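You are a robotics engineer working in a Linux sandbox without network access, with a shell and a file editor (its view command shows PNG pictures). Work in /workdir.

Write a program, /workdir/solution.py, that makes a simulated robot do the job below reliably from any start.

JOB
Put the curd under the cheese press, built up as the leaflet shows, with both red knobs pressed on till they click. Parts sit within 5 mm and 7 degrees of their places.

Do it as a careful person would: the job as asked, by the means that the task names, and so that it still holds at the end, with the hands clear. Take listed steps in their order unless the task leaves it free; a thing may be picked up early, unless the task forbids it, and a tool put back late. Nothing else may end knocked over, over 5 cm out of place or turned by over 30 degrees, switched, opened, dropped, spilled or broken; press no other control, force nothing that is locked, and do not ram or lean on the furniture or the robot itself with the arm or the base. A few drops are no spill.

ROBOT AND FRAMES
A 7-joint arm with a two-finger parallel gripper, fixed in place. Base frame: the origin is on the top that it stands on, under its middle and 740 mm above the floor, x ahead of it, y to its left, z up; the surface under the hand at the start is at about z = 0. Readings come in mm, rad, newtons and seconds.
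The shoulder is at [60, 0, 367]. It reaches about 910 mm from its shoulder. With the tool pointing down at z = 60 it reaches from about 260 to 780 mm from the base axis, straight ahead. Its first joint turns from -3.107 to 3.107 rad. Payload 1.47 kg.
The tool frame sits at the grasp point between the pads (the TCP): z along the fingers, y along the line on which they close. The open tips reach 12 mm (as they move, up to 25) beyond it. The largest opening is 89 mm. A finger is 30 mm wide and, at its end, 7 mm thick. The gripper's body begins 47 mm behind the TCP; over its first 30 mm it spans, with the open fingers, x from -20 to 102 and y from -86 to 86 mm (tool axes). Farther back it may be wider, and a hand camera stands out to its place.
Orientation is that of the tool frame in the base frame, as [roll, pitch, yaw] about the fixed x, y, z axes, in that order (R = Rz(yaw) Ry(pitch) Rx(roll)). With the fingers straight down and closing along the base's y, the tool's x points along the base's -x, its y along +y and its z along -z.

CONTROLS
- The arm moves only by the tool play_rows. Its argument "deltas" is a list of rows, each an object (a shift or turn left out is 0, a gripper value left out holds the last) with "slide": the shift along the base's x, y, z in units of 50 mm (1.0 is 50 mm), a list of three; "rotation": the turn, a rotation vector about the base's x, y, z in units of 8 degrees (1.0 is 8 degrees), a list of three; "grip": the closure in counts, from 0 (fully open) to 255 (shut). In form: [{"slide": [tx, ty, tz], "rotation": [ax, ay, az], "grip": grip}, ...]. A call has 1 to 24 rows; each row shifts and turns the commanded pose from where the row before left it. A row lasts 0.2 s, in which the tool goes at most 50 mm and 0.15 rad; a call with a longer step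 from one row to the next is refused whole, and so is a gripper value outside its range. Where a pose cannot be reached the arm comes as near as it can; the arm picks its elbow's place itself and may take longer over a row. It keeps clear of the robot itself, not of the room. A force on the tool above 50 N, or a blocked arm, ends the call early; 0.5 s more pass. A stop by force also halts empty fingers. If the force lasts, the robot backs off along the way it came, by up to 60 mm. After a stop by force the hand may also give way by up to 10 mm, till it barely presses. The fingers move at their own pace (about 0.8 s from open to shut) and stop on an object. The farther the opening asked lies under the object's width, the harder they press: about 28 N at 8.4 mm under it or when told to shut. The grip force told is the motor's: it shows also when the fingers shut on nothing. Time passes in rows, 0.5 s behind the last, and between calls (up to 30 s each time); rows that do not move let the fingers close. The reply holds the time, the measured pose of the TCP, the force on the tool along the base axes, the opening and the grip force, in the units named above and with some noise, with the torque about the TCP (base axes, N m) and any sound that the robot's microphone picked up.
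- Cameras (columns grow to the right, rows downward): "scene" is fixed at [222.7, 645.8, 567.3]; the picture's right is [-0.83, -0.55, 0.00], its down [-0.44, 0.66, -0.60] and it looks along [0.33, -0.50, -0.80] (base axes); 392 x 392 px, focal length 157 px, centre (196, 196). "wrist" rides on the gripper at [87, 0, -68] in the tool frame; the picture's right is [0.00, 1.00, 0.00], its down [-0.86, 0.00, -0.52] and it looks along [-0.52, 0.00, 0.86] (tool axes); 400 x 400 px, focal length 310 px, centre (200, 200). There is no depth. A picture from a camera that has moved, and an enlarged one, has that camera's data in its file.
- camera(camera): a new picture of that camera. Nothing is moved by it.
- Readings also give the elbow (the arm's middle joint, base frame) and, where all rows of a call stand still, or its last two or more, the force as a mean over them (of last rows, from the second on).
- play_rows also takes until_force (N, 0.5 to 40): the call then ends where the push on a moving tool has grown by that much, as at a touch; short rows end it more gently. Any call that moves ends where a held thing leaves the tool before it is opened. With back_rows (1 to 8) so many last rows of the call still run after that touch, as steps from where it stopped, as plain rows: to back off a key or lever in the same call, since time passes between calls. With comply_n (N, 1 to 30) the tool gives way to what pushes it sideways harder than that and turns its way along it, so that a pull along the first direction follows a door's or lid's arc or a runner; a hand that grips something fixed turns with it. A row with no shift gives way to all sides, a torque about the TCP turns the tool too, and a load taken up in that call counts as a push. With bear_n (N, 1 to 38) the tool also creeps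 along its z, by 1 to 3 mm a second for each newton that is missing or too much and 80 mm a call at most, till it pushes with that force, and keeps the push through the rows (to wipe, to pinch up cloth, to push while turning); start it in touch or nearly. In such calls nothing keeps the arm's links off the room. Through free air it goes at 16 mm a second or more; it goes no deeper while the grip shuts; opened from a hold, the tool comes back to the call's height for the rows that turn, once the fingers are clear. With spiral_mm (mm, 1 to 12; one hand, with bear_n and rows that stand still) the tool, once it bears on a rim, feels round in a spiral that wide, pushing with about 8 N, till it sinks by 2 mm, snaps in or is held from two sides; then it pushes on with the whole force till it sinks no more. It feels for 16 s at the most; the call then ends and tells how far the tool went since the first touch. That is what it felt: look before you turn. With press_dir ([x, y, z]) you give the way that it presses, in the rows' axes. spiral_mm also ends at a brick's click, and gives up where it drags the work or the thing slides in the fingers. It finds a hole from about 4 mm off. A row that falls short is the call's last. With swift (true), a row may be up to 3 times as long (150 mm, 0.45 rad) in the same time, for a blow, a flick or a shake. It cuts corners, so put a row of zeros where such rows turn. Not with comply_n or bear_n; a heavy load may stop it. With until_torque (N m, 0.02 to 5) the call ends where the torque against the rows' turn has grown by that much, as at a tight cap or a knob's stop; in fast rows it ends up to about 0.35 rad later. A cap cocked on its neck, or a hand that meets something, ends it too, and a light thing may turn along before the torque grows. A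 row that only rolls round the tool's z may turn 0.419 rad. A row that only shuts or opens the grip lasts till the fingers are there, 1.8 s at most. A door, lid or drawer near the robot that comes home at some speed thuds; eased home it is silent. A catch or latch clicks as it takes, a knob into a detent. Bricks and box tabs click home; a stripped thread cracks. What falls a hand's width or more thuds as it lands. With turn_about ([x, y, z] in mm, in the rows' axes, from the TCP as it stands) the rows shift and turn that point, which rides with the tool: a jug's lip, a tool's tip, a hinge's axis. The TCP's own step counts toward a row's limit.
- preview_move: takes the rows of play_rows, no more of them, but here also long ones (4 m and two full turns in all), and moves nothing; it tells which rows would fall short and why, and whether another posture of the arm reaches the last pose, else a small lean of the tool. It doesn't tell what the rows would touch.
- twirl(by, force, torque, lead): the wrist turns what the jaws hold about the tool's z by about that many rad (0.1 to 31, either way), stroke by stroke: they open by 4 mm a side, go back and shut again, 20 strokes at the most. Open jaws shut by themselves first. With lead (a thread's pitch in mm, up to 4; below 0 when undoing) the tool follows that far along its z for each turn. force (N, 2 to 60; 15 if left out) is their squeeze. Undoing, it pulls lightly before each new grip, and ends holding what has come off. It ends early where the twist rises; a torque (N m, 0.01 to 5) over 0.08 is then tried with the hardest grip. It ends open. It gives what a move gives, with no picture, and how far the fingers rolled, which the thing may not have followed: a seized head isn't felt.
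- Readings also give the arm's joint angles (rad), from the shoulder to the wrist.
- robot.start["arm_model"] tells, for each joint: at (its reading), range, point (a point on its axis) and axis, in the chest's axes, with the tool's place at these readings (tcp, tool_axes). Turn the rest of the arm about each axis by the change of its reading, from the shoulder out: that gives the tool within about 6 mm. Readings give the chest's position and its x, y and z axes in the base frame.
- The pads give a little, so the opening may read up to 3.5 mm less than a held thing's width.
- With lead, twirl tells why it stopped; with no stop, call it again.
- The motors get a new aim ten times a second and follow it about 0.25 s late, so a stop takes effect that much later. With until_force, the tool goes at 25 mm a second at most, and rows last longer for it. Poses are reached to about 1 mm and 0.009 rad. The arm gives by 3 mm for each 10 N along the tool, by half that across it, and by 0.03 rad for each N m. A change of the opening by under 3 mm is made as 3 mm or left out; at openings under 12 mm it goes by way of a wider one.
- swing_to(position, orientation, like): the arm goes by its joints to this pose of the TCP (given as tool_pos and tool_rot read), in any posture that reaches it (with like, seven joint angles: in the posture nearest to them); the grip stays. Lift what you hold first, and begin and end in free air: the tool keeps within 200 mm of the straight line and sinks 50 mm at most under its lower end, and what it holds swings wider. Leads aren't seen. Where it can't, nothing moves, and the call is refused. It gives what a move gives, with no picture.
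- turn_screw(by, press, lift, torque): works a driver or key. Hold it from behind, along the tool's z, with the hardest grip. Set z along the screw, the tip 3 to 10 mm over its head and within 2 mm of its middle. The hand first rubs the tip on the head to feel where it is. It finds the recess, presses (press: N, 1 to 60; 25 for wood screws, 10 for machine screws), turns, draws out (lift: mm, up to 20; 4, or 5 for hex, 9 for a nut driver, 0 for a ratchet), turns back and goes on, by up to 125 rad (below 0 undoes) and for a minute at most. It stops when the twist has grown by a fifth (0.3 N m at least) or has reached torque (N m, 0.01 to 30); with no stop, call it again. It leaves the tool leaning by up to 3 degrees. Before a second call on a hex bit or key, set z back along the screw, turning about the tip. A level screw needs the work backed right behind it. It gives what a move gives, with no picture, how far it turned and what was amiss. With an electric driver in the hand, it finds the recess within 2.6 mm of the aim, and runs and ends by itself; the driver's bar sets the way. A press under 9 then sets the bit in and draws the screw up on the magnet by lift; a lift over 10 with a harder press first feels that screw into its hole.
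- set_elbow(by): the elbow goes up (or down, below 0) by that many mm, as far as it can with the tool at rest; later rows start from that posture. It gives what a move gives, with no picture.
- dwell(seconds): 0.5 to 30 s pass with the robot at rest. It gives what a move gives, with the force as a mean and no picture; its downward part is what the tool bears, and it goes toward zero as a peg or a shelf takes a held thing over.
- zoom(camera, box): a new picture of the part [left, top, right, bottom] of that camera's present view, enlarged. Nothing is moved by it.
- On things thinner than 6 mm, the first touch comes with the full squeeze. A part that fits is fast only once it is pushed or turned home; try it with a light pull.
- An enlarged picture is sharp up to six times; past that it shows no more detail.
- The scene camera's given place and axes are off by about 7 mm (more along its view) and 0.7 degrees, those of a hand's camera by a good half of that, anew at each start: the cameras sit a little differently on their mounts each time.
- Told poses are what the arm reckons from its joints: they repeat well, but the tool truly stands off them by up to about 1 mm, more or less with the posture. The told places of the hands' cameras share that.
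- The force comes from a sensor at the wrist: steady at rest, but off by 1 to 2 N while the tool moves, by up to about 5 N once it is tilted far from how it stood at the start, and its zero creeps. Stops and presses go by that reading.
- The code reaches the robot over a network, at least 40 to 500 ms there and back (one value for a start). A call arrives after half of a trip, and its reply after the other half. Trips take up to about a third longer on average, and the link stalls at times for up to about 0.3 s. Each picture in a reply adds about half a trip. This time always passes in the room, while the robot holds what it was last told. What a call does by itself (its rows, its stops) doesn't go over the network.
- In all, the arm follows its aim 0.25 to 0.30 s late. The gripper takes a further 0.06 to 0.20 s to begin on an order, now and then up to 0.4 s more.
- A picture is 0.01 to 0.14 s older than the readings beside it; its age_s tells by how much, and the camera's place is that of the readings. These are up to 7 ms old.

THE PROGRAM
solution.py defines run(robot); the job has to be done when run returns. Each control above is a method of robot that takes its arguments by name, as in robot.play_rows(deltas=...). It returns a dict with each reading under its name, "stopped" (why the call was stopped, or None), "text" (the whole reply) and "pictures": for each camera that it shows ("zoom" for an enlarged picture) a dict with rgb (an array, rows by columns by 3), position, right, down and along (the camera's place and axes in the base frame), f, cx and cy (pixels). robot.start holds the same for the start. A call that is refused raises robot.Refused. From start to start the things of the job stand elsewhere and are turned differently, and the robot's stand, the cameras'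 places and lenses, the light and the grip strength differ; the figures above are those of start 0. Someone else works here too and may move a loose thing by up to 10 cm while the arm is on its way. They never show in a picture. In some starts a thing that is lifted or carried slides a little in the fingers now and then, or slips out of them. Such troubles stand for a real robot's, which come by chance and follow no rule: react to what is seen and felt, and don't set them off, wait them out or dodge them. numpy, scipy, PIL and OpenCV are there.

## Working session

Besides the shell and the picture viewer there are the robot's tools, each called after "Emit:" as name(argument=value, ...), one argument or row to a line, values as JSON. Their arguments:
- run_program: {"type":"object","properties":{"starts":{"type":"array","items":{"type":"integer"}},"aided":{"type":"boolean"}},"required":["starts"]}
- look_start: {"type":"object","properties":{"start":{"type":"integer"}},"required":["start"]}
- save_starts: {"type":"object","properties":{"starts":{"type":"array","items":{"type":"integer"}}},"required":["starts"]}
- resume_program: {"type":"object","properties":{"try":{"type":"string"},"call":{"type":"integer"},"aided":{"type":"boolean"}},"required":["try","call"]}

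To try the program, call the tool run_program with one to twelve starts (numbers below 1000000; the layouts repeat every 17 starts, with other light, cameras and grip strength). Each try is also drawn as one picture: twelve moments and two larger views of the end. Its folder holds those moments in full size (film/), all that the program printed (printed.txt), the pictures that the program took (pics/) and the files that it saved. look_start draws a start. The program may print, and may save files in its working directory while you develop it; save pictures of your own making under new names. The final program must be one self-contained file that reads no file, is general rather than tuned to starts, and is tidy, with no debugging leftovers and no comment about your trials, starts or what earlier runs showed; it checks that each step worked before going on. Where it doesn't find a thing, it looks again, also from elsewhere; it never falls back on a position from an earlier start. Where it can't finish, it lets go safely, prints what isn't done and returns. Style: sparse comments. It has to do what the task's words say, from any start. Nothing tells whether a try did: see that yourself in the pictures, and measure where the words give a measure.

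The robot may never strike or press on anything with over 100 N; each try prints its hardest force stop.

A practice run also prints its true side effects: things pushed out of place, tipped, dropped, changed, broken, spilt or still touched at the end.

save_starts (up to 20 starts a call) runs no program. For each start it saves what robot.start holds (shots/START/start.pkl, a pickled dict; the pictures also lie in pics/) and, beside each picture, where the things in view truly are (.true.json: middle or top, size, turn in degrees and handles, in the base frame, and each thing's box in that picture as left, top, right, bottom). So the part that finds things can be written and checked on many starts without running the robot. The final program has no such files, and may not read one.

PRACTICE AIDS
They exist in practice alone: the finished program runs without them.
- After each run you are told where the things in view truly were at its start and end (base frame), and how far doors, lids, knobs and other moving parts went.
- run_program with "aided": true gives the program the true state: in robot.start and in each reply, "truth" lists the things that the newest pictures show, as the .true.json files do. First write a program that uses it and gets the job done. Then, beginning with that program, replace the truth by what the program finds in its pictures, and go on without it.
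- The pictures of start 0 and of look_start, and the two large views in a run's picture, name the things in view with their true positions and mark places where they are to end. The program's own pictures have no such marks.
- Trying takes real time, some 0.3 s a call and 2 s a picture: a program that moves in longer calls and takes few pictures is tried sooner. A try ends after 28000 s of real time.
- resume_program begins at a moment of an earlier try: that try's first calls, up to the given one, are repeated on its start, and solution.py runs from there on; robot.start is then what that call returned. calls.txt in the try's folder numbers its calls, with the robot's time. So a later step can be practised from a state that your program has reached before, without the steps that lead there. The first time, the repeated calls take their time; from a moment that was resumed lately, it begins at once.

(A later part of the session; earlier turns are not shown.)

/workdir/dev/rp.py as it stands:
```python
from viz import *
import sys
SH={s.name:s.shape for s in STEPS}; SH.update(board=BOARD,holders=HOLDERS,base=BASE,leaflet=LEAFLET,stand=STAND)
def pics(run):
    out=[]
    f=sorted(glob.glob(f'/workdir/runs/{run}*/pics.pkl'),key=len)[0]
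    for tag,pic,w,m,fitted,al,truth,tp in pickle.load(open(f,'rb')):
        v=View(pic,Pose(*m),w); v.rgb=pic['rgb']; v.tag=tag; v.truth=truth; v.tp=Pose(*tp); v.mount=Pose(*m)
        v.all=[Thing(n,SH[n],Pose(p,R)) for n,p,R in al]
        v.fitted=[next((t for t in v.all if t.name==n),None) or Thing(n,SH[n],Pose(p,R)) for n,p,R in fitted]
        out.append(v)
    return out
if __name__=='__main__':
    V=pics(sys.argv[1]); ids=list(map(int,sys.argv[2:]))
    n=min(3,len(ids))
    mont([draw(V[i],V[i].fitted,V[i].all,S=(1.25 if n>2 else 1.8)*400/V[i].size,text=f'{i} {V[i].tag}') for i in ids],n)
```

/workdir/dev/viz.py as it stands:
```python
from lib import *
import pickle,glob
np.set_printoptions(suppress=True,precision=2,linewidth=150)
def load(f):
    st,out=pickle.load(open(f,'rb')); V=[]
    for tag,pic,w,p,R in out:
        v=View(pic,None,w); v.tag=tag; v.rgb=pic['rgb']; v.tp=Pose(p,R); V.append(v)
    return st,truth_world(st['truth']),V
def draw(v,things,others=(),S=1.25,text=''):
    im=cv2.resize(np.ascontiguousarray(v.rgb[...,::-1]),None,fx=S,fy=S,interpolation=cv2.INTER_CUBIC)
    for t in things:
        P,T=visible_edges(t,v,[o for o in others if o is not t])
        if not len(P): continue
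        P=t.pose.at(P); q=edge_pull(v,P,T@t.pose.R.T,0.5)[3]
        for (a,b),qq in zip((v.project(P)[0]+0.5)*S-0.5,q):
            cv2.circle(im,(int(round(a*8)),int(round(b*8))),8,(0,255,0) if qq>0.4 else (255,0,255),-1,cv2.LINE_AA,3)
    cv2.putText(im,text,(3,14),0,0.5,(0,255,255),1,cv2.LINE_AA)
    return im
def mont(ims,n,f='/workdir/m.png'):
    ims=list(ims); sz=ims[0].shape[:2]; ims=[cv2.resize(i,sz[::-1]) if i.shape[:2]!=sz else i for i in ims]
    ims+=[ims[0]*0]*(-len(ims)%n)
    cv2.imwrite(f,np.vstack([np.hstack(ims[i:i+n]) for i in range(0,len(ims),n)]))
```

```bash
cd /workdir/dev; cat f_plan.py g_bench.py
```

```text
# ---------------------------------------------------------------- choosing grasps

HOVER, LIFT = 85.0, 30.0
WEIGHTS = (LARGE, MEDIUM, SMALL)
TWO_WAYS_UP = (TIE_BAR, *WEIGHTS)


class Hold:
    """A way to hold a part: the tool's pose in the part's frame, the width between the pads, and a cost.

    The pads meet the contact point so far from their tips (bite) and from their middle (aside)."""

    def __init__(self, contact, width, R, bite, aside, cost, tight=False):
        self.tool = Pose(contact - R @ vec(aside, 0, tip_reach(width) - bite), R)
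        self.contact, self.width, self.aside, self.cost, self.tight = contact, width, aside, cost, tight
        self.pitch = np.arctan2(R[2, 0], -R[2, 2]) if abs(R[2, 1]) < 0.5 else np.pi


def holds(shape):
    all_round = np.radians(np.arange(-180, 180, 7.5))
    steep = all_round[(all_round > -0.55) & (all_round < 0.95)]
    half_turn = all_round[24:]

    def family(contact, width, bites, yaws=(0,), pitches=steep, asides=(0,), cost=0.0, frame=EYE):
        return [Hold(vec(*contact), width, frame @ hand_turn(yaw, pitch), bite, aside,
                     cost + 0.25 * (bites[0] - bite) + 0.3 * abs(aside), aside != 0)
                for yaw, pitch, bite, aside in itertools.product(yaws, pitches, bites, asides)]

    def from_above(top, width, depths, yaw=0.0, cost=0.0):
        pad = np.array(list(itertools.product(np.arange(-14.5, 15), [0], -np.arange(0.5, 30))))
        for pitch, depth in itertools.product(steep, depths):
            R = hand_turn(yaw, pitch)
            under = (pad @ R[2]).min() + depth - 0.5 - pad @ R[2]
            aside, _, z = pad[under > 0].mean(0)
            yield Hold(top - UP * under[under > 0].mean(), width, R, -z, aside, cost + 250 / (under > 0).sum())

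    def by_wall(r, z, width, depths, yaws=(0,), cost=0.0):
        return [hold for yaw in yaws for side in (-r, r)
                for hold in from_above(spin(yaw) @ vec(0, side, z), width, depths, yaw, cost)]

    def across(length, bites):
        line = np.outer(np.arange(length) + 0.5, UP)
        result = []
        for hold in family(UP * length / 2, 2 * shape.width, bites, pitches=all_round, asides=(0, -4, 4, -8, 8, -11, 11)):
            x, _, z = hold.tool.local(line).T
            covered = ((np.abs(x) < 13) & (z < tip_reach(hold.width) - 2)).sum()
            hold.cost += 12 / max(covered, 1)
            result += [hold] * int(covered >= 5)
        return result

    if shape is DISH:
        return by_wall(53.8, 20, 4.5, (14, 11, 8))
    if shape is RACK:
        return [*from_above(UP * 14, 5, (10, 8)), *by_wall(48.5, 26, 6, (17, 11, 7), half_turn[::2], 3)]
    if shape is HOOP:
        return by_wall(42, 75, 6, (22, 17, 12))
    if shape is FOLLOWER:
        return family((0, 0, 47), 36, (13, 8, 4), pitches=all_round)
    if shape is ROD:
        return family((0, 0, 215), 16, (10, 5, 2), pitches=all_round)
    if shape is PRESS_BAR:
        return family((0, 0, 45), 10, (15, 8), half_turn)
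    if shape is TIE_BAR:
        return [*from_above(vec(25, 0, 14), 28, (14, 11)), *from_above(UP * 14, 28, (14, 11), cost=3)]
    if shape is KNOB:
        return across(16, (8, 5.5, 3, 0.5, -2)) + family((0, 0, 10), 20, (8, 5, 2), (0, np.pi), [0], (0, -5, 5), 3,
                                                         turn(np.pi / 2 * EYE[0]))
    return across(shape.height, shape.height / 2 - vec(2.5, 5, 7.5, 10))


HOLDS = {shape: holds(shape) for shape in (DISH, RACK, HOOP, FOLLOWER, ROD, PRESS_BAR, TIE_BAR, LARGE, MEDIUM, SMALL, KNOB)}


def lookalikes(shape, pose):
    """The poses in which the part looks as it does in this one."""
    turns = [EYE, spin(np.pi)]
    if shape.round:
        heading = np.arctan2(pose.axis[1], pose.axis[0]) if np.hypot(*pose.axis[:2]) > 0.03 else bearing(pose.p)
        pose = Pose(pose.p, leaning_to(pose.axis) @ spin(heading) if pose.axis[2] > 0 else
                    leaning_to(-pose.axis) @ hand_turn(heading))
        turns = spin(np.radians(np.arange(0, 360, 15)))
    poses = [pose @ Pose(R=R) for R in turns]
    if shape in TWO_WAYS_UP:
        poses += [p @ Pose(2 * shape.middle, hand_turn(0)) for p in poses]
    return poses


def opening_for(width, play):
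    return min(FULL_OPEN, max(width + 2 * play, 14))


def hold_costs(shape, choices, poses, things, play, rise):
    """The cost of each hold with the part in each pose: of coming and going along the fingers, and of rising."""
    costs = np.full((len(choices), len(poses)), np.inf)
    (tool_p, tool_R), (part_p, part_R) = stack([hold.tool for hold in choices]), stack(poses)
    P, R = np.einsum('kij,nj->nki', part_R, tool_p) + part_p, np.einsum('kij,njl->nkil', part_R, tool_R)
    widths, part = vec(*(hold.width for hold in choices))[:, None], Thing('', shape, Pose())
    for width in np.unique(widths):
        i, k = np.nonzero((widths == width) & (R[..., 2, 2] < -0.3) & (R[..., 2, 0] > -0.65)
                          & (np.abs(R[..., 2, 1]) < 0.7))
        spheres, shut = hand_spheres(opening_for(width, play), width), hand_spheres(width)[8:]
        own = (part.distance(np.einsum('nij,mj->nmi', tool_R, spheres[:, :3]) + tool_p[:, None]) - spheres[:, 3]).min(1)
        i, k = i[own[i] > 0], k[own[i] > 0]
        gaps, spare = np.full(len(i), 40.0), np.full(len(i), 99.0)
        for back, up in ((0, 0), (8, 0), (35, 0), (60, 0), (HOVER, 0), (0, rise / 2), (0, rise)):
            if len(i):
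                p, r = P[i, k] - back * R[i, k, :, 2] + up * UP, R[i, k]
                posture = arm_posture(p, r)
                gap = clearance(p, r, spheres if back or up else np.vstack([spheres, shut]), things, posture=posture)
                gaps = np.minimum(gaps, gap if back or up else np.where(gap > 0.8, 4 + 3 * gap, 0))
                spare = np.minimum(spare, posture[0])
                keep = gaps > 1
                i, k, gaps, spare = i[keep], k[keep], gaps[keep], spare[keep]
        if len(i):
            twist = arm_posture(P[i, k], R[i, k])[1]
            costs[i, k] = (30 / gaps + 40 / spare + 3 * np.arccos(np.clip(-R[i, k, 2, 2], -1, 1)) ** 2
                           + 8 * R[i, k, 2, 1] ** 2 + 0.05 * twist ** 4 + 0.1 * np.abs(twist))
    return costs


class Grasp:
    """A hold, with the part's pose where it is picked and where it is put."""

    def __init__(self, cost, hold, start, goal, play):
        self.cost, self.hold, self.start, self.goal = cost, hold, start, goal
        self.opening = opening_for(hold.width, play)
        self.tool = start @ hold.tool
        self.hover = self.tool.shifted(-HOVER * self.tool.axis)


class Picks:
    """The ways to pick a part up where it lies. They favour the hand's present turn and shun holds that failed."""

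    def __init__(self, part, things, hand=None, shunned=()):
        self.shape, self.things, self.hand = part.shape, things, hand
        self.shunned = [hold for hold in shunned if hold in HOLDS[self.shape]]
        self.starts, self.tiers = lookalikes(part.shape, part.pose), {}

    def tier(self, tight):
        if tight not in self.tiers:
            play, choices = (3 if tight else 6), [h for h in HOLDS[self.shape] if tight or not h.tight]
            costs = hold_costs(self.shape, choices, self.starts, self.things, play, LIFT)
            usable = np.flatnonzero(np.isfinite(costs).any(1))
            choices, costs = [choices[n] for n in usable], costs[usable]
            if self.hand is not None and choices:
                costs += 1.5 * np.array([[np.abs(s.R @ h.tool.R - self.hand).sum() > 0.15 for s in self.starts]
                                         for h in choices])
            extra = [h.cost + 2 * tight + 3 * sum(h.width == s.width and abs(h.pitch - s.pitch) < 0.2 for s in self.shunned)
                     for h in choices]
            self.tiers[tight] = play, choices, costs + vec(*extra)[:, None]
        return self.tiers[tight]

    def ease(self):
        """The cost of the best pick."""
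        cost = self.tier(False)[2].min(initial=np.inf)
        return cost if cost < 9 else min(cost, self.tier(True)[2].min(initial=np.inf))

    def towards(self, goals, rise=LIFT, pitches=(-4, 4), things=None):
        """The best grasp that takes the part to one of the goals, or None."""
        best = None
        for tight in (False, True):
            if best and best.cost < 15:
                break
            play, choices, picks = self.tier(tight)
            rows = [n for n in np.argsort(picks.min(1)) if pitches[0] < choices[n].pitch < pitches[1]
                    and any((goal.R @ choices[n].tool.R)[2, 2] < -0.3 for goal in goals)][:90]
            if rows:
                places = hold_costs(self.shape, [choices[n] for n in rows], goals, things or self.things, play, rise)
                totals = picks[rows].min(1) + places.min(1)
                m = totals.argmin()
                if totals[m] < (best.cost if best else np.inf):
                    n = rows[m]
                    best = Grasp(totals[m], choices[n], self.starts[picks[n].argmin()], goals[places[m].argmin()], play)
        return best


def free_spots(shape, board, things):
    """Places on the board with room for the part and the hand, the best first and well apart."""
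    room = min(shape.width, 56)
    inset = room + 22
    spots = grid(board.pose, (inset - 390, inset - 220), (391 - inset, 101 - inset), 12)
    low, high = (np.min([t.distance(spots + UP * z) for t in things if t is not board], axis=0) for z in (26, 150))
    low -= room
    scores = np.minimum(low, 60) + 0.4 * np.minimum(high, 130) - 0.3 * np.maximum(np.abs(radius(spots) - 450) - 80, 0)
    chosen = []
    for n in np.argsort(-scores):
        if low[n] > 12 and len(chosen) < 8 and all(np.linalg.norm(spots[n] - other) > 50 for other in chosen):
            chosen.append(spots[n])
    return chosen


def set_down(picks, spots, lean):
    """The best grasp that sets the part down on one of the spots, leaning by this much from upright."""
    shape, best = picks.shape, None
    for spot in spots:
        turns = [spin(bearing(spot) + yaw) @ turn(lean * EYE[1]) @ spin(roll)
                 for yaw in np.radians(np.arange(-180, 180, 15)) if not 1 < lean < 2 or abs(yaw) < 1.7
                 for roll in ((0,) if lean in (0, np.pi) else np.arange(4) * np.pi / 2)]
        goals = [Pose(spot - (R @ shape.middle) * [1, 1, 0] + UP * (BOARD_TOP - (shape.skin @ R[2]).min()), R)
                 for R in turns]
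        goals = [goal for goal in goals
                 if all(t.distance(goal.at(shape.skin)).min() > 8 for t in picks.things if t.shape is not BOARD)]
        if shape in TWO_WAYS_UP:
            goals += [goal @ Pose(2 * shape.middle, hand_turn(0)) for goal in goals]
        grasp = picks.towards(goals)
        if grasp and (best is None or grasp.cost < best.cost - 2):
            best = grasp
        if best and best.cost < picks.ease() + 10:
            break
    return best


def better_place(part, picks, spots, moved):
    """A grasp that sets the part down more upright than it is or, if it hasn't been moved yet, just nearer."""
    tilt = np.pi - part.pose.tilt if part.shape in TWO_WAYS_UP and part.pose.tilt > 2 else part.pose.tilt
    leans = [0, 0.26, 0.45] + [np.pi / 2, np.pi / 2 + 0.3, np.pi - 0.3, np.pi] * (part.shape in (KNOB, FOLLOWER))
    for lean in leans:
        if lean < tilt - 0.6 or not moved:
            grasp = set_down(picks, spots, lean)
            if grasp:
                return grasp
    return None


class Step:
    """A part's place: off the base's middle, over the base's top, and how far it is guided on the way down."""

    def __init__(self, name, shape, x, seat, guided, pitches=(-0.55, 0.7)):
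        self.name, self.shape, self.x, self.seat, self.guided, self.pitches = name, shape, x, seat, guided, pitches


STEPS = [Step('whey dish', DISH, 0, 0, 10), Step('draining rack', RACK, 0, 4, 16), Step('curd hoop', HOOP, 0, 18, 12),
         Step('follower', FOLLOWER, 0, 63, 30),
         Step('first guide rod', ROD, -ROD_SPAN, -24, 24), Step('second guide rod', ROD, ROD_SPAN, -24, 24),
         Step('pressing bar', PRESS_BAR, 0, 122, 111, (-0.55, 0.95)), Step('large weight', LARGE, 0, 138, 60),
         Step('medium weight', MEDIUM, 0, 160, 38), Step('small weight', SMALL, 0, 178, 20),
         Step('tie bar', TIE_BAR, 0, 207.5, 25.5),
         Step('first knob', KNOB, -ROD_SPAN, 221.5, 11.5, (-0.3, 0.3)),
         Step('second knob', KNOB, ROD_SPAN, 221.5, 11.5, (-0.3, 0.3))]


# ---------------------------------------------------------------- keeping track of the things

SURE, LIKELY = 0.52, 0.3
HOMES = {'first guide rod': Pose((-205, 65, 14)), 'second guide rod': Pose((205, 65, 14)),
         'pressing bar': Pose((335, -40, 24), spin(np.pi / 2)), 'tie bar': Pose((150, -190, 24))}


class Bench:
    """What is known of the things on the table, and the moves and looks that keep it up to date."""

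    def __init__(self, robot):
        self.robot, self.arm, self.mount = robot, Arm(robot), Pose()
        self.focal = robot.start['pictures']['wrist']['f']
        self.board, self.holders, self.base, self.leaflet = (
            Thing(*a) for a in (('board', BOARD), ('holders', HOLDERS), ('base', BASE), ('leaflet', LEAFLET)))
        self.fixtures = [Thing('stand', STAND, Pose()), self.board, self.holders, self.base, self.leaflet]
        self.parts = [Thing(step.name, step.shape) for step in STEPS]
        self.held, self.in_hand, self.moved = None, None, set()

    def things(self, *but):
        return [t for t in self.fixtures + self.parts if t.pose is not None and t is not self.held and t not in but]

    def ideal(self, n):
        return Pose(self.base.pose.at((STEPS[n].x, 0, BASE_HEIGHT + STEPS[n].seat)), spin(self.base.pose.yaw))

    def check(self, stopped):
        if stopped:
            raise Trouble(stopped)

    def go(self, target):
        arm = self.arm
        load = self.in_hand.at(self.held.shape.skin) if self.held else None
        for attempt in range(3):
            if arm.tangled() or attempt == 2:
                arm.untangle(430 + (self.held.shape.reach / 2 if self.held else 0))
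            stopped = arm.follow(find_route(arm.aim, target, hand_spheres(arm.opening), self.things(), load,
                                            0.75 if self.held else 1.0))
            if stopped not in (None, FELL_SHORT):
                break
            arm.raise_elbow()
            if not (stopped or arm.tangled()):
                break
        self.check(stopped)

    def picture(self, around=None, reach=0.0):
        """A wrist picture, enlarged round a point if one is given."""
        if around is not None:
            local = (self.arm.pose @ CAMERA_MOUNT @ self.mount).local(around)
            half = int(np.clip(reach * self.focal / local[2], 34, 200))
            left, top = np.clip(200 + self.focal * local[:2] / local[2] - half, 0, 400 - 2 * half).astype(int).tolist()
            picture = self.robot.zoom(camera='wrist', box=[left, top, left + 2 * half, top + 2 * half])['pictures']['zoom']
        else:
            picture = self.robot.camera(camera='wrist')['pictures']['wrist']
        return View(picture, self.mount, self.arm.width)

    def face(self, target, distance, yaw=0.0, pitch=0.5, but=None):
        """Points the wrist camera at the target, as nearly from this side as there is room and a clear sight."""
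        options = list(itertools.product(np.arange(-2.6, 2.7, 0.325), (-0.2, 0, 0.25, 0.5, 0.75), (1, 1.3, 1.7)))
        turns = [hand_turn(bearing(target) + a, b) for a, b, _ in options]
        poses = [Pose(target - R @ CAMERA_MOUNT.at(vec(0, -0.08, 1) * distance * c), R)
                 for R, (_, _, c) in zip(turns, options)]
        gaps, spare = clearance(*stack(poses), hand_spheres(self.arm.opening), self.things()), arm_posture(*stack(poses))[0]
        costs = vec(*(abs(a - yaw) + 2 * abs(b - pitch) + 3 * c for a, b, c in options)) + 12 / np.maximum(spare, 1)
        costs[(gaps < 15) | ((stack(poses)[0][:, 2] < 335) & (self.leaflet.pose is None))] = np.inf
        for n in np.argsort(costs)[:np.isfinite(costs).sum()]:
            eye = poses[n].at(CAMERA_MOUNT.p)
            if not any(thing.hides(target[None], eye)[0] for thing in self.things(but) if thing.distance(target) > 0):
                try:
                    find_route(self.arm.aim, poses[n], hand_spheres(self.arm.opening), self.things())
                except Trouble:
                    continue
                self.go(poses[n])
                return True
        return False

    def look(self, target, distance, **side):
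        return [self.picture()] if self.face(target, distance, **side) else []

    def overview(self, yaw=0.0):
        """Pictures of the whole board and the table round it."""
        places = [(-350, -50), (-120, -50), (120, -50), (350, -50), (210, 120), (-210, 120)]
        places = [self.board.pose.at((x, y, 60)) for x, y in places]
        return sum((self.look(place, 400, yaw=yaw) for place in places), [])

    def rise(self):
        """Takes the hand up over everything and turns it to the middle of its last joint's range."""
        arm = self.arm
        self.check(arm.shift(UP * max(0.0, 360 - arm.aim.p[2])))
        twist, top = arm.reply['joint angles'][6], arm.aim
        self.check(arm.follow([Pose(top.p, spin(twist * s) @ top.R) for s in eased(0, abs(twist))]))
        arm.raise_elbow()

    def locate_board(self):
        views = [View(picture) for picture in self.robot.start['pictures'].values()]
        for heading in (0, 0.9, -0.9, None):
            self.board.pose = find_board(views)
            if self.board.pose:
                return
            if heading is not None:
                views += self.look(SHOULDER * [1, 1, 0] + spin(heading) @ vec(450, 0, 14), 500)
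        raise Trouble('the board was not found')

    def locate_base(self, views):
        frame = self.board.pose
        places = grid(frame, (-50, -50), (51, 51)) + UP * BOARD_TOP
        options = [(frame.R @ spin(yaw), places) for yaw in np.arange(-0.1, 0.11, 0.025)]
        guess = guesses(self.base, views, [], options, 1, 1)
        if not guess:
            return False
        base, self.mount = calibrate(views, guess[0], [], self.mount, 7)
        self.base.pose = base.pose
        self.board.pose = self.holders.pose = Pose(base.pose.p * [1, 1, 0], spin(base.pose.yaw))
        return match(base, views) > LIKELY

    def locate_leaflet(self, views):
        places = grid(self.board.pose, (-300, 60), (300, 330), 8)
        options = [(self.board.pose.R @ spin(yaw), places) for yaw in np.arange(-0.52, 0.53, 0.04)]
        score, found = search(self.leaflet, views, self.things(self.board, self.holders), options, 5)
        if score > LIKELY:
            self.leaflet.pose = found.pose
        return score > LIKELY

    def spot(self, part, views, places, tumbled, **effort):
        """Searches the pictures for a part resting at one of the places; tells how sure the find is."""
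        options = resting(part.shape, places, views, self.board, self.base, tumbled or part.shape is KNOB)
        return search(part, views, self.things(part), options, **effort)

    def table(self):
        return grid(self.board.pose, (-540, -255), (560, 270))

    def survey(self):
        """Finds the board, the base, the leaflet and all the parts, and measures the wrist camera's mount."""
        self.rise()
        self.locate_board()
        views = self.overview()
        for yaw in (0.9, -0.9, None):
            if self.locate_base(views) and self.locate_leaflet(views):
                break
            if yaw is None:
                raise Trouble('the base or the leaflet was not found')
            views += self.overview(yaw)
        for part in self.parts:
            if part.name in HOMES:
                found = fit(part.moved_to(self.board.pose @ HOMES[part.name]), views, self.things(), 3)
                part.pose = found.pose if likeness(found, views, self.things()) > LIKELY else None
        for part in sorted(self.parts, key=lambda p: -p.shape.width):
            if part.pose is None:
                score, found = self.spot(part, views, self.table(), False)
                part.pose = found.pose if score > LIKELY else None
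        near = sum((self.look(self.base.pose.at(UP * BASE_HEIGHT), 220, yaw=yaw, pitch=0.0)
                    for yaw in (-2.3, -0.8, 0.8, 2.3)), [])
        base, self.mount = calibrate(views + near, self.base, self.things(self.base), self.mount, 2.5)
        self.base.pose = base.pose
        self.board.pose = self.holders.pose = fit(self.board, views, self.things(self.board), 2).pose
        for thing in self.parts + [self.leaflet]:
            if thing.pose is not None:
                thing.pose = self.refit(thing, views, 2.5).pose
        for part in self.parts:
            if part.pose and part.pose.tilt > 0.1 and self.face(part.middle, 150 + part.shape.reach, pitch=0.3, but=part):
                self.confirm(part)

    def refit(self, thing, views, spread):
        others = [other for other in self.things() if other.name != thing.name]
        return fit(thing, views, others, spread, LEVEL if abs(thing.pose.axis[2]) > 0.999 else LEANING)

    def close_ups(self, part, end=235):
        """Enlarged pictures of a part that the wrist camera faces; for a rod also of one end."""
        views = [self.picture(part.middle, part.shape.reach + 22)]
        return views + [self.picture(part.pose.at(UP * end), 50)] if part.shape is ROD else views

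    def confirm(self, part, expected=True):
        """Measures a part that the wrist camera faces; tells whether it is there."""
        views, others = self.close_ups(part), self.things(part)
        found = self.refit(part, views, 4)
        if part.shape is KNOB or match(found, views, others) < 0.58:
            places = grid(Pose(part.middle), (-14, -14), (15, 15), 2)
            score, rival = self.spot(part, views, places, False, count=24, alike=24)
            if score > likeness(found, views, others) + 0.06 * (part.shape is not KNOB):
                found = rival
        stayed = expected and np.linalg.norm(found.middle - part.middle) < 5
        sure = SURE if part.name in HOMES else SURE - 0.12
        there = likeness(found, views, others) > sure or match(found, views, others) > (LIKELY if stayed else 0.65)
        if there:
            part.pose = found.pose
        return there

    def verify(self, part, pose, expected):
        """Looks closely whether the part is in this pose."""
        part.pose = pose
        if not (self.face(part.middle, 150 + part.shape.reach, but=part) and self.confirm(part, expected)):
            part.pose = None
        return part.pose is not None

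    def seek(self, part):
        """Looks for a part round its last known place, then all over the table."""
        n, last, part.pose = self.parts.index(part), part.pose, None
        known = [self.ideal(n)] + [last] * (last is not None)
        known += [self.board.pose @ HOMES[part.name]] if part.name in HOMES else []
        self.moved.discard(part)
        self.arm.grip(FULL_OPEN)
        views, others = [], self.things()
        for attempt in range(0 if last else 2, 5):
            if attempt < 2:
                middle = last.at(part.shape.middle) * [1, 1, 0]
                views += self.look(middle + UP * 60, 320, yaw=1.2 * attempt)
                places = grid(Pose(middle), (-170, -170), (170, 170))
            else:
                views, places = self.overview((0, 0.9, -0.9)[attempt - 2]), self.table()
            for pose in known:
                found = self.refit(part.moved_to(pose), views, 2)
                if likeness(found, views, others) > LIKELY + 0.1 and self.verify(part, found.pose, True):
                    return
            for tumbled in (False, True):
                score, found = self.spot(part, views, places, tumbled)
                if score > LIKELY and self.verify(part, found.pose, False):
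                    return
        raise Trouble('it was not found')
```

```bash
cd /workdir/dev; cat h_job.py z_dev.py; cat lg.sh rp2.py build.sh
```

```text
# ---------------------------------------------------------------- building the press

class Builder(Bench):
    def __init__(self, robot):
        super().__init__(robot)
        self.done, self.grasp, self.shunned = 0, None, []

    def place_of(self, n):
        """Where a part is to go, going by the parts that guide it as they were last seen."""
        place = self.ideal(n)
        tops = [g.pose.at(UP * g.shape.height) for g in self.guides(n) if n <= self.done and g is not self.base]
        if tops:
            offset = (np.mean(tops, axis=0) - place.p) * [1, 1, 0]
            place.p += offset - np.clip(offset, -0.3, 0.3)
        if len(tops) == 2:
            place.R = spin(np.arctan2(tops[1][1] - tops[0][1], tops[1][0] - tops[0][0]))
        return place

    def guides(self, n):
        step, rods = STEPS[n], [p for p in self.parts if p.shape is ROD]
        if step.shape in (DISH, ROD):
            return [self.base]
        if step.shape in (PRESS_BAR, TIE_BAR):
            return rods
        if step.shape is KNOB:
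            return [rods[step.x > 0]]
        return [p for p in self.parts if p.shape is PRESS_BAR] if step.shape in WEIGHTS else [self.parts[n - 1]]

    def things_at(self, turn_of, but):
        """The things as they will stand when it is this part's turn."""
        built = [p.moved_to(self.place_of(n)) for n, p in enumerate(self.parts[:turn_of]) if n >= self.done]
        return self.things(but, *self.parts[self.done:turn_of]) + built

    def plan(self, n, fitting, hand=None):
        """A grasp that takes the part to its place or else to a better spot; and which of the two it is."""
        part, step = self.parts[n], STEPS[n]
        picks = Picks(part, self.things(part), hand, self.shunned)
        if fitting:
            grasp = picks.towards(lookalikes(part.shape, self.place_of(n)), step.guided + 25, step.pitches)
            if grasp:
                return grasp, True
        spots = free_spots(part.shape, self.board, self.things(part) + self.things_at(n, part))
        spots = [spot for spot in spots if np.hypot(*(spot - part.middle)[:2]) > 30]
        grasp = part in self.moved and better_place(part, picks, spots, True) or better_place(part, picks, spots, False)
        if grasp is None:
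            part.pose = None
            raise Trouble('there is no way to take it')
        return grasp, False

    def approach(self, n, fitting):
        """Brings the open hand over the part and measures it from there, until the plan stays the same."""
        part = self.parts[n]
        if part.shape is KNOB and self.face(part.middle, 170, pitch=0.3, but=part) and not self.confirm(part):
            self.seek(part)
        grasp, direct = self.plan(n, fitting)
        for _ in range(5):
            self.arm.grip(grasp.opening)
            self.go(grasp.hover)
            seen = self.confirm(part)
            if not seen:
                self.seek(part)
            before, (grasp, direct) = grasp, self.plan(n, fitting, grasp.tool.R)
            if (seen and np.linalg.norm(grasp.hover.p - before.hover.p) < 10 and grasp.opening == before.opening
                    and np.linalg.norm(turn_between(grasp.tool.R, before.tool.R)) < 0.14):
                return grasp, direct
        raise Trouble('it could not be measured well')

    def pick(self, n, fitting):
        """Takes a part up; tells whether this grasp can take it to its place."""
        arm, (grasp, direct) = self.arm, self.approach(n, fitting)
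        self.grasp, along = grasp, grasp.tool.axis
        near = grasp.tool.shifted(-along * 45)
        self.check(arm.follow(straight(arm.aim, near)) or arm.steer(np.zeros(3), near.p, 0.7))
        if arm.feel(along, [(37, 5), (8, 2.7)], 5) and (grasp.tool.p - arm.pose.p) @ along > 3:
            arm.shift(-along * 50)
            raise Trouble('the fingers met something')
        arm.grip(0)
        if abs(arm.width - grasp.hold.width) > 4.5 or arm.width < 0.8:
            arm.grip(grasp.opening)
            arm.shift(-along * HOVER)
            raise Trouble('the fingers missed it')
        self.held, self.in_hand = self.parts[n], arm.pose.inverse() @ grasp.start
        self.in_hand.p[1] -= self.in_hand.at(grasp.hold.contact)[1]
        arm.opening = grasp.hold.width
        self.check(arm.shift(UP * self.way_out(n, grasp.start), 0.4))
        return direct

    def way_out(self, n, pose):
        """How far a part in this pose has to rise to come free."""
        offset = pose.p - self.ideal(n).p
        return max(LIFT, STEPS[n].guided + 20 - offset[2]) if np.hypot(*offset[:2]) < 40 else LIFT

    def carry(self, pose):
        self.go(pose @ self.in_hand.inverse())

    def measure_held(self, guides=(), sag=5.0):
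        """Measures how the part sits in the fingers and, in the same picture, the parts that are to guide it."""
        part, tool = self.held, self.arm.pose
        part.pose = tool @ self.in_hand
        views = self.close_ups(part, 0)
        score, found = find_held(part, self.grasp.hold.contact, tool, views, self.things(), sag)
        if score < LIKELY - 0.04:
            return False
        part.pose, self.in_hand = found.pose, tool.inverse() @ found.pose
        for guide in guides:
            seen = fit(guide, views, self.things(guide) + [part], 1.2, (0.4, 0.4, 0.2, 0.0005, 0.0005, 0.001))
            if match(seen, views, self.things(guide) + [part]) > LIKELY:
                guide.pose = seen.pose
        return True

    def let_go(self):
        arm, part = self.arm, self.held
        part.pose = arm.pose @ self.in_hand
        arm.grip(self.grasp.opening)
        self.held = None
        self.check(arm.shift(-arm.aim.axis * HOVER, 0.6))

    def set_aside(self, goal):
        part, arm = self.held, self.arm
        self.carry(goal.raised(LIFT))
        self.measure_held()
        self.check(arm.follow(straight(arm.aim, goal.raised(LIFT - 4) @ self.in_hand.inverse(), 0.5)))
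        arm.feel(-UP, [(LIFT - 12, 4), (16, 1.5)], 3)
        self.check_held()
        self.let_go()
        if goal.tilt < 0.5 and support(part.middle[None], self.board, self.base)[0] == BOARD_TOP > goal.p[2] - 9:
            part.pose = Pose(part.middle * [1, 1, 0] + UP * BOARD_TOP, spin(part.pose.yaw))

    def holding(self):
        return self.held is not None and self.arm.width > max(0.8, self.grasp.hold.width - 9)

    def check_held(self):
        if not self.holding():
            raise Trouble('it slipped out of the fingers')

    def insert(self, n):
        """Lowers the held part into its place."""
        step, arm, middle = STEPS[n], self.arm, STEPS[n].shape.middle
        facing = Pose(R=self.place_of(n).R.T @ self.grasp.goal.R)
        facing.p = middle - facing.at(middle)

        def over(height):
            return (self.place_of(n) @ facing).raised(height)

        def gap():
            return (arm.pose @ self.in_hand).at(middle)[2] - over(0).at(middle)[2]

        def line_up(height, sag):
            """Measures the part, then brings it this high over its guide; tells how far that took the hand."""
            self.check_held()
            if not self.measure_held(self.guides(n), sag):
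                raise Trouble('it is not seen in the fingers')
            seated, start = over(0) @ self.in_hand.inverse(), arm.aim
            spheres = hand_spheres(self.grasp.hold.width)
            if clearance(*stack([seated.raised(2), seated.raised(step.guided + height)]), spheres, self.things()).min() < -1.5:
                raise Trouble('it sits badly in the fingers')
            self.check(arm.follow(straight(start, seated.raised(step.guided + height), 0.5)))
            return np.linalg.norm((arm.aim.p - start.p)[:2]) + 60 * np.linalg.norm(turn_between(start.R, arm.aim.R))

        self.carry(over(step.guided + 25))
        sag, push = 5.0, 4 if step.shape is FOLLOWER else 8
        for attempt in range(4):
            line_up(6, sag)
            if line_up(4, min(sag, 2)) > 3:
                line_up(4, min(sag, 2))
            self.check(arm.steer(self.in_hand.p, over(step.guided + 4).p))
            arm.feel(-UP, [(10, 2), (step.guided - 11, 5), (10, 1.25)], push)
            self.check_held()
            if gap() > step.guided + 1.5:
                self.in_hand, sag = self.in_hand.shifted((step.guided - gap()) * UP @ arm.pose.R), 1.0
            elif gap() > step.guided - 4 and attempt:
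                arm.feel_round()
            if 4 <= gap() <= step.guided - 4:
                arm.feel(-UP, [(gap() + 4, 2)], push + 4, comply_n=1.5)
            if gap() < 4:
                return
            self.check(arm.shift(UP * (step.guided + 15 - gap()), 0.4))
        raise Trouble('it does not go in')

    def misplacement(self, n):
        """How far a part is from where it belongs, going by the last look; sitting askew adds to it."""
        part, goal = self.parts[n], self.ideal(n)
        askew = min(part.pose.tilt, np.pi - part.pose.tilt) if part.shape in TWO_WAYS_UP else part.pose.tilt
        if not part.shape.round:
            askew = max(askew, abs(wrap(2 * (part.pose.yaw - goal.yaw))) / 2)
        return np.linalg.norm(part.middle - goal.at(part.shape.middle)) + 100 * max(0.0, askew - 0.07)

    def check_place(self, n):
        """Looks at a part that has been put in; tells its misplacement."""
        part = self.parts[n]
        views, others = self.close_ups(part), self.things(part)
        if part.shape is ROD:
            found = fit(part.moved_to(self.ideal(n)), views, others, 3, (0.1, 0.1, 0.1, 0.05, 0.05, 1), pivot=UP * 10)
        else:
            found = fit(part, views, others, 3, (10, 10, 1.5, 0.05, 0.05, 0.1))
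        if match(found, views, others) > LIKELY:
            part.pose = found.pose
        else:
            self.seek(part)
        return self.misplacement(n)

    def press(self, n, clicks):
        """Presses a knob down with the fingertips till the clicks pass this count, and keeps its rod upright."""
        knob, arm = self.parts[n], self.arm
        tips = knob.middle + UP * (KNOB.height / 2 + tip_reach(0))
        poses = [Pose(tips + UP * 25, hand_turn(bearing(tips) + yaw)) for yaw in np.arange(-2.4, 2.5, 0.1)]
        gaps = np.minimum(clearance(*stack(poses), hand_spheres(0), self.things()), 15)
        arm.grip(0)
        self.go(poses[np.argmin([np.linalg.norm(pose.R - arm.aim.R) for pose in poses] - gaps)])
        self.check(arm.shift(-UP * 20) or arm.steer(np.zeros(3), tips + UP * 5))
        way, unloaded = [arm.aim], arm.force[2]
        while len(way) < 40:
            push = arm.force[2] - unloaded
            if push > (6 if arm.clicks > clicks else 42):
                break
            aside = np.clip(self.ideal(n).p - arm.pose.p, -1.5, 1.5) * [1, 1, 0] * (push > 2)
            way.append(arm.aim.shifted(aside - UP * min(2.0, (45 - push) / 3.5)))
            if arm.follow(way[-1:]):
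                break
        self.check(arm.follow(way[::-1] + straight(way[0], way[0].raised(55))))
        arm.grip(40)

    def fit_part(self, n):
        part, arm = self.parts[n], self.arm
        if part.pose is None:
            self.seek(part)
        offset, clicks = self.misplacement(n), arm.clicks
        if offset > (15 if part.shape is KNOB else 2):
            for _ in range(5):
                if self.pick(n, True):
                    break
                self.set_aside(self.grasp.goal)
                self.moved.add(part)
            else:
                raise Trouble('it could not be turned upright')
            clicks = arm.clicks
            self.insert(n)
            self.let_go()
            offset = self.check_place(n)
        if part.shape is KNOB:
            for attempt in range(3):
                if offset < 15 and (arm.clicks == clicks or offset > 3):
                    self.press(n, clicks)
                    offset = self.check_place(n)
            if arm.clicks == clicks and offset > 2:
                raise Trouble('it did not click')
        if offset > (2.5 if part.shape is DISH else 4.5):
            raise Trouble('it does not sit in its place')

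    def fetch_early(self):
        """Sets down nearer the parts that the growing press would put out of easy reach."""
        now = self.done
        for n, part in enumerate(self.parts):
            if n > now and part.pose is not None and part not in self.moved:
                late = Picks(part, self.things_at(n, part)).ease()
                if late > 11:
                    costs = [Picks(part, self.things_at(k, part)).ease() for k in range(now, min(8, n))]
                    if costs[0] + 5 < late and costs[0] < min(costs) + 1:
                        self.pick(n, False)
                        self.set_aside(self.grasp.goal)
                        self.moved.add(part)

    def recover(self):
        """After a failed step: puts back what is still held, or looks for what was dropped."""
        part, arm = self.held, self.arm
        if part is None:
            return
        part.pose = arm.pose @ self.in_hand
        if self.holding():
            self.check(arm.shift(UP * (self.way_out(self.parts.index(part), part.pose) - LIFT + 5), 0.4))
            self.set_aside(self.grasp.start)
        else:
            self.held = None
            self.seek(part)

    def inspect(self):
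        """Looks at both knobs once more, rights a leaning rod, and takes the hand away."""
        for n, part in enumerate(self.parts):
            if part.shape is KNOB and self.face(part.middle, 170, pitch=0.2, but=part) and 3 < self.check_place(n) < 15:
                self.press(n, -1)
        self.face(self.base.pose.at(UP * 150), 400)

    def build(self):
        self.survey()
        while self.done < len(STEPS):
            try:
                self.recover()
                if 4 <= self.done < 8 and len(self.shunned) < 3:
                    self.fetch_early()
                self.fit_part(self.done)
                self.done, self.shunned = self.done + 1, []
            except (Trouble, self.robot.Refused):
                self.shunned.append(self.grasp and self.grasp.hold)
                if len(self.shunned) > 7:
                    raise
        self.inspect()

    def give_up(self):
        """Sets down whatever is still held, opens the hand and raises it."""
        arm = self.arm
        try:
            if self.holding():
                self.recover()
        except Trouble:
            arm.feel(-UP, [(max(10.0, arm.aim.p[2]), 5)], 4)
            arm.grip(self.grasp.opening)
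        arm.shift(UP * 100, 0.5)


def run(robot):
    builder = Builder(robot)
    try:
        builder.build()
    except (Trouble, robot.Refused) as trouble:
        builder.give_up()
        print(f'Stopped: {trouble}. Not done:', ', '.join(step.name for step in STEPS[builder.done:]) or 'the last check')

import pickle,traceback,time,os
np.set_printoptions(suppress=True,precision=1,linewidth=170)
LOG=open('log.txt','w'); PICS=[]; CUR={}
def log(*a):
    b=CUR.get('b'); print(f"{b.arm.reply['clock']:6.1f}" if b else '',*a,file=LOG,flush=True)
def tru(thing):
    L=[t for t in CUR.get('truth',[]) if SHAPES.get(t['name']) is thing.shape]
    if not L or thing.pose is None: return ''
    t=min(L,key=lambda t:np.linalg.norm(thing.middle-t['centre'])); return f"err{np.round(thing.middle-t['centre'],1)} tilt {np.degrees(thing.pose.tilt):.1f}/{t['tilt']}"
class Spy:
    def __init__(s,r): s.r=r; s.start=r.start; s.Refused=r.Refused; s.n=0
    def __getattr__(s,name):
        def call(**k):
            rep=getattr(s.r,name)(**k); s.n+=1
            if rep.get('truth'): CUR['truth']=rep['truth']
            if name in('camera','zoom'): CUR['pics']=CUR.get('pics',[])[-1:]+[list(rep['pictures'].values())[0]]
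            extra={a[:24]:b for a,b in rep.items() if a not in('stopped','text','clock','tool_pos','tool_rot','contact_force','moment','width','grasp_force','joint angles','elbow','truth','pictures','chest position','chest axes') and b and not a.startswith(('joints allow','mean force','stopped in row'))}
            if name=='set_elbow': extra={}
            if rep.get('stopped') or extra: log('   #',s.n,name,(rep.get('stopped') or '').replace('the force on the tool changed by as much as was asked','touch').split("; the commanded pose")[0][:150],extra or '','F',rep['contact_force'],'w',rep['width'])
            CUR['n']=s.n
            return rep
        return call
def wrapm(cls,name,after=None,before=None):
    f=getattr(cls,name)
    def g(self,*a,**k):
        if before: before(self,*a,**k)
        r=f(self,*a,**k)
        if after: after(self,r,*a,**k)
        return r
    setattr(cls,name,g)
def snap(tag,b,things):
    v=CUR['view']
    for pic in CUR['pics'][-2 if things[0].shape is ROD else -1:]:
        PICS.append((tag,pic,b.arm.width,(b.mount.p,b.mount.R),[(t.name,t.pose.p,t.pose.R) for t in things if t.pose is not None],[(t.name,t.pose.p,t.pose.R) for t in b.things()+([b.held] if b.held else [])],CUR.get('truth'),(b.arm.pose.p,b.arm.pose.R)))
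    return f"pic{len(PICS)-1} "+' '.join(f"like {match(t,[v],[o for o in b.things(t)+([b.held] if b.held and t is not b.held else [])]):.2f} {tru(t)}" for t in things if t.pose is not None)
wrapm(Bench,'picture',lambda s,r,*a,**k:CUR.__setitem__('view',r))
wrapm(Bench,'survey',lambda s,r:log('survey mount',s.mount.p,[p.name for p in s.parts if p.pose is None],[(p.name[:12],np.round(s.board.pose.local(p.middle)).tolist(),round(np.degrees(p.pose.tilt))) for p in s.parts if p.pose is not None and (p.pose.tilt>0.05 or p.shape is KNOB)]))
wrapm(Bench,'confirm',lambda s,r,p,*a:log('  confirm',r,snap('confirm',s,[p])))
wrapm(Bench,'seek',lambda s,r,p:log('  found',p.name,p.middle),lambda s,p:log('  SEEK',p.name))
wrapm(Builder,'pick',lambda s,r,n,f:log(f"  picked #{CUR['n']} direct={r} cost {s.grasp.cost:.0f} pitch {np.degrees(s.grasp.hold.pitch):.0f} aside {s.grasp.hold.aside:.0f} width {s.arm.width} force {s.arm.force}"),lambda s,n,f:log('PICK',STEPS[n].name,f"#{CUR['n']}"))
def mh(s,r,g=(),*a):
    d=CUR['ih'].inverse()@s.in_hand
    log('  held',r,snap('held',s,[s.held,*g]),'d',s.in_hand.at(s.grasp.hold.contact)-CUR['ih'].at(s.grasp.hold.contact),np.degrees(turn_between(CUR['ih'].R,s.in_hand.R)),'guides',*[x.pose.at(UP*x.shape.height)-y for x,y in zip(g,CUR['g'])])
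wrapm(Builder,'measure_held',mh,lambda s,g=(),*a:CUR.update(ih=s.in_hand,g=[x.pose.at(UP*x.shape.height) for x in g]))
wrapm(Arm,'steer',lambda s,r,p,t,*a:log('  steer',CUR['n']-CUR['n0'],t-s.pose.at(p),'rot',np.degrees(turn_between(s.pose.R,s.aim.R))),lambda s,*a:CUR.update(n0=CUR['n']))
wrapm(Builder,'insert',lambda s,r,n:log('  inserted',(s.arm.pose@s.in_hand).at(s.held.shape.middle)-s.place_of(n).at(s.held.shape.middle),s.arm.force))
wrapm(Builder,'check_place',lambda s,r,n:log('  offset',round(r,1),snap('placed',s,[s.parts[n]]),'off',s.base.pose.local(s.parts[n].middle)-s.parts[n].shape.middle-[STEPS[n].x,0,45+STEPS[n].seat]))
STATES={}
wrapm(Arm,'untangle',lambda s,r,h:log('  untangled',np.array(s.reply['joint angles'])),lambda s,h:log('  UNTANGLE',np.array(s.reply['joint angles']),s.pose.p))
def keep(b,*a):
    if b.held is None:
        STATES[CUR['n']]=dict(mount=(b.mount.p.tolist(),b.mount.R.tolist()),things=[(t.name,t.pose.p.tolist(),t.pose.R.tolist()) for t in b.things()],done=b.done,moved=[t.name for t in b.moved])
wrapm(Builder,'pick',None,keep); wrapm(Bench,'seek',None,keep)
def tinit(s,*a):
    Exception.__init__(s,*a)
    if 'no free way' not in a[0] or traceback.extract_stack()[-3].name!='face': log('  TROUBLE',f"#{CUR['n']}",a[0][:160],[f.name for f in traceback.extract_stack()[-5:-1]]); CUR['tr']=CUR.get('tr',[])+[(CUR['b'].done,a[0][:40])]
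Trouble.__init__=tinit
wrapm(Builder,'press',lambda s,r,*a:log('  pressed',s.arm.clicks,f"#{CUR['n']}"))
wrapm(Builder,'set_aside',lambda s,r,g:log('  set aside at',s.board.pose.local(g.p),round(np.degrees(g.tilt))))
def run(robot):
    if 'STATE' in globals():
        robot.start.setdefault('pictures',{}).setdefault('wrist',robot.camera(camera='wrist')['pictures']['wrist'])
    b=Builder(Spy(robot)); CUR['b']=b; CUR['n']=0
    if 'STATE' in globals(): restore(b); b.survey=lambda:None
    try: b.build(); print('done',b.done,CUR.get('tr'))
    except Exception as e:
        log(traceback.format_exc()); print('FAILED at',b.done,repr(e)[:100],CUR.get('tr'))
        if isinstance(e,Trouble): b.give_up()
    try: verdict(b)
    except Exception as e: print('no verdict',repr(e))
    pickle.dump(PICS,open('pics.pkl','wb')); pickle.dump(STATES,open('states.pkl','wb'))
def restore(b):
    b.mount=Pose(*STATE['mount']); D={t.name:t for t in b.fixtures+b.parts}
    for n,p,R in STATE['things']: D[n].pose=Pose(p,R)
    b.done=STATE['done']; b.moved={D[n] for n in STATE['moved']}
def verdict(b):
    L=b.robot.camera(camera='wrist').get('truth',[])+b.robot.camera(camera='scene').get('truth',[])
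    if not L: return
    base=[t for t in L if t['name']=='cheese press base'][0]; c=np.array(base['centre'])*[1,1,0]+[0,0,14]; o=[]
    for n,st in enumerate(STEPS[:b.done]):
        g=c+spin(b.base.pose.yaw)@[st.x,0,45+st.seat+st.shape.height/2]; C=[t for t in L if SHAPES.get(t['name']) is st.shape]
        if not C: o.append('?'); continue
        t=min(C,key=lambda t:np.linalg.norm(g-t['centre'])); y=0 if st.shape.round else (t['yaw']-base['yaw']+90)%180-90
        o.append(f"{np.linalg.norm(g-t['centre']):.0f}"+(f"/t{t['tilt']}" if t['tilt']%180>1 else '')+(f"/y{y:.0f}" if abs(y)>2 else ''))
    print('off',*o,'clicks',b.arm.clicks); log('off',*o)
#!/bin/bash
# lg.sh run t0 t1 : compact log between robot times
awk -v a=${2:-0} -v b=${3:-99999} '($1+0>=a && $1+0<=b && $1+0>0)' /workdir/runs/$1/log.txt | grep -v '  steer' | sed -e 's/ like 0\.[0-9]* err\[[^]]*\] tilt [0-9./]* d / d /; s/ guides.*//; s/play_rows //; s/stopped in row/row/; s/  */ /g; s/\[ /[/g' | cut -c1-${4:-190}
from rp import *
ims=[];C={}
for a in sys.argv[1:]:
    r,i=a.split(':'); V=C.get(r) or C.setdefault(r,pics(r+'/' if 0 else r)); v=V[int(i)]
    ims.append(draw(v,v.fitted,v.all,S=400/v.size*(1 if len(sys.argv)>7 else 1.25),text=f'{a} {v.tag}'))
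mont(ims,4 if len(ims)>6 else 3)
#!/bin/bash
cd /workdir
cat dev/a_geo.py dev/b_kit.py dev/c_arm.py dev/d_vis.py $(ls dev/e_*.py dev/f_*.py dev/g_*.py dev/h_*.py 2>/dev/null) > dev/lib_core.py
cat dev/lib_core.py dev/truthworld.py > dev/lib.py
if [ -n "$1" ]; then cat dev/lib.py "$@" > solution.py; else cat dev/lib_core.py > solution.py; fi
```

```bash
cd /workdir/dev; cat rp.py; ls ../runs/019_start20 ../runs/019_start20/pics | head -40; ./lg.sh 019_start20 0 60 330; grep -n "SEEK\|found\|TROUBLE" ../runs/019_start20/log.txt | cut -c1-160
```

```text
from viz import *
import sys
SH={s.name:s.shape for s in STEPS}; SH.update(board=BOARD,holders=HOLDERS,base=BASE,leaflet=LEAFLET,stand=STAND)
def pics(run):
    out=[]
    f=sorted(glob.glob(f'/workdir/runs/{run}*/pics.pkl'),key=len)[0]
    for tag,pic,w,m,fitted,al,truth,tp in pickle.load(open(f,'rb')):
        v=View(pic,Pose(*m),w); v.rgb=pic['rgb']; v.tag=tag; v.truth=truth; v.tp=Pose(*tp); v.mount=Pose(*m)
        v.all=[Thing(n,SH[n],Pose(p,R)) for n,p,R in al]
        v.fitted=[next((t for t in v.all if t.name==n),None) or Thing(n,SH[n],Pose(p,R)) for n,p,R in fitted]
        out.append(v)
    return out
if __name__=='__main__':
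    V=pics(sys.argv[1]); ids=list(map(int,sys.argv[2:]))
    n=min(3,len(ids))
    mont([draw(V[i],V[i].fitted,V[i].all,S=(1.25 if n>2 else 1.8)*400/V[i].size,text=f'{i} {V[i].tag}') for i in ids],n)
../runs/019_start20:
calls.txt
film
film.png
log.txt
pics
pics.pkl
printed.txt
solution.py
states.pkl

../runs/019_start20/pics:
000_scene.json
000_scene.png
000_wrist.json
000_wrist.png
008_wrist.json
008_wrist.png
010_wrist.json
010_wrist.png
013_wrist.json
013_wrist.png
015_wrist.json
015_wrist.png
019_wrist.json
019_wrist.png
022_wrist.json
022_wrist.png
025_wrist.json
025_wrist.png
027_wrist.json
027_wrist.png
030_wrist.json
030_wrist.png
032_wrist.json
032_wrist.png
037_zoom.json
037_zoom.png
047_zoom.json
047_zoom.png
126: 511.2   SEEK second knob
127: 599.4   TROUBLE #328 it was not found ['fit_part', 'g', 'g', 'seek']
128: 599.4   SEEK second knob
129: 693.3   TROUBLE #379 it was not found ['fit_part', 'g', 'g', 'seek']
130: 693.3   SEEK second knob
131: 788.0   TROUBLE #428 it was not found ['fit_part', 'g', 'g', 'seek']
132: 788.0   SEEK second knob
133: 890.5   TROUBLE #481 it was not found ['fit_part', 'g', 'g', 'seek']
134: 890.5   SEEK second knob
135: 983.9   TROUBLE #529 it was not found ['fit_part', 'g', 'g', 'seek']
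136: 983.9   SEEK second knob
137:1077.6   TROUBLE #578 it was not found ['fit_part', 'g', 'g', 'seek']
138:1077.6   SEEK second knob
139:1176.9   TROUBLE #630 it was not found ['fit_part', 'g', 'g', 'seek']
140:1176.9   SEEK second knob
142:1280.5   found second knob [223.3 569.6  13.2]
```

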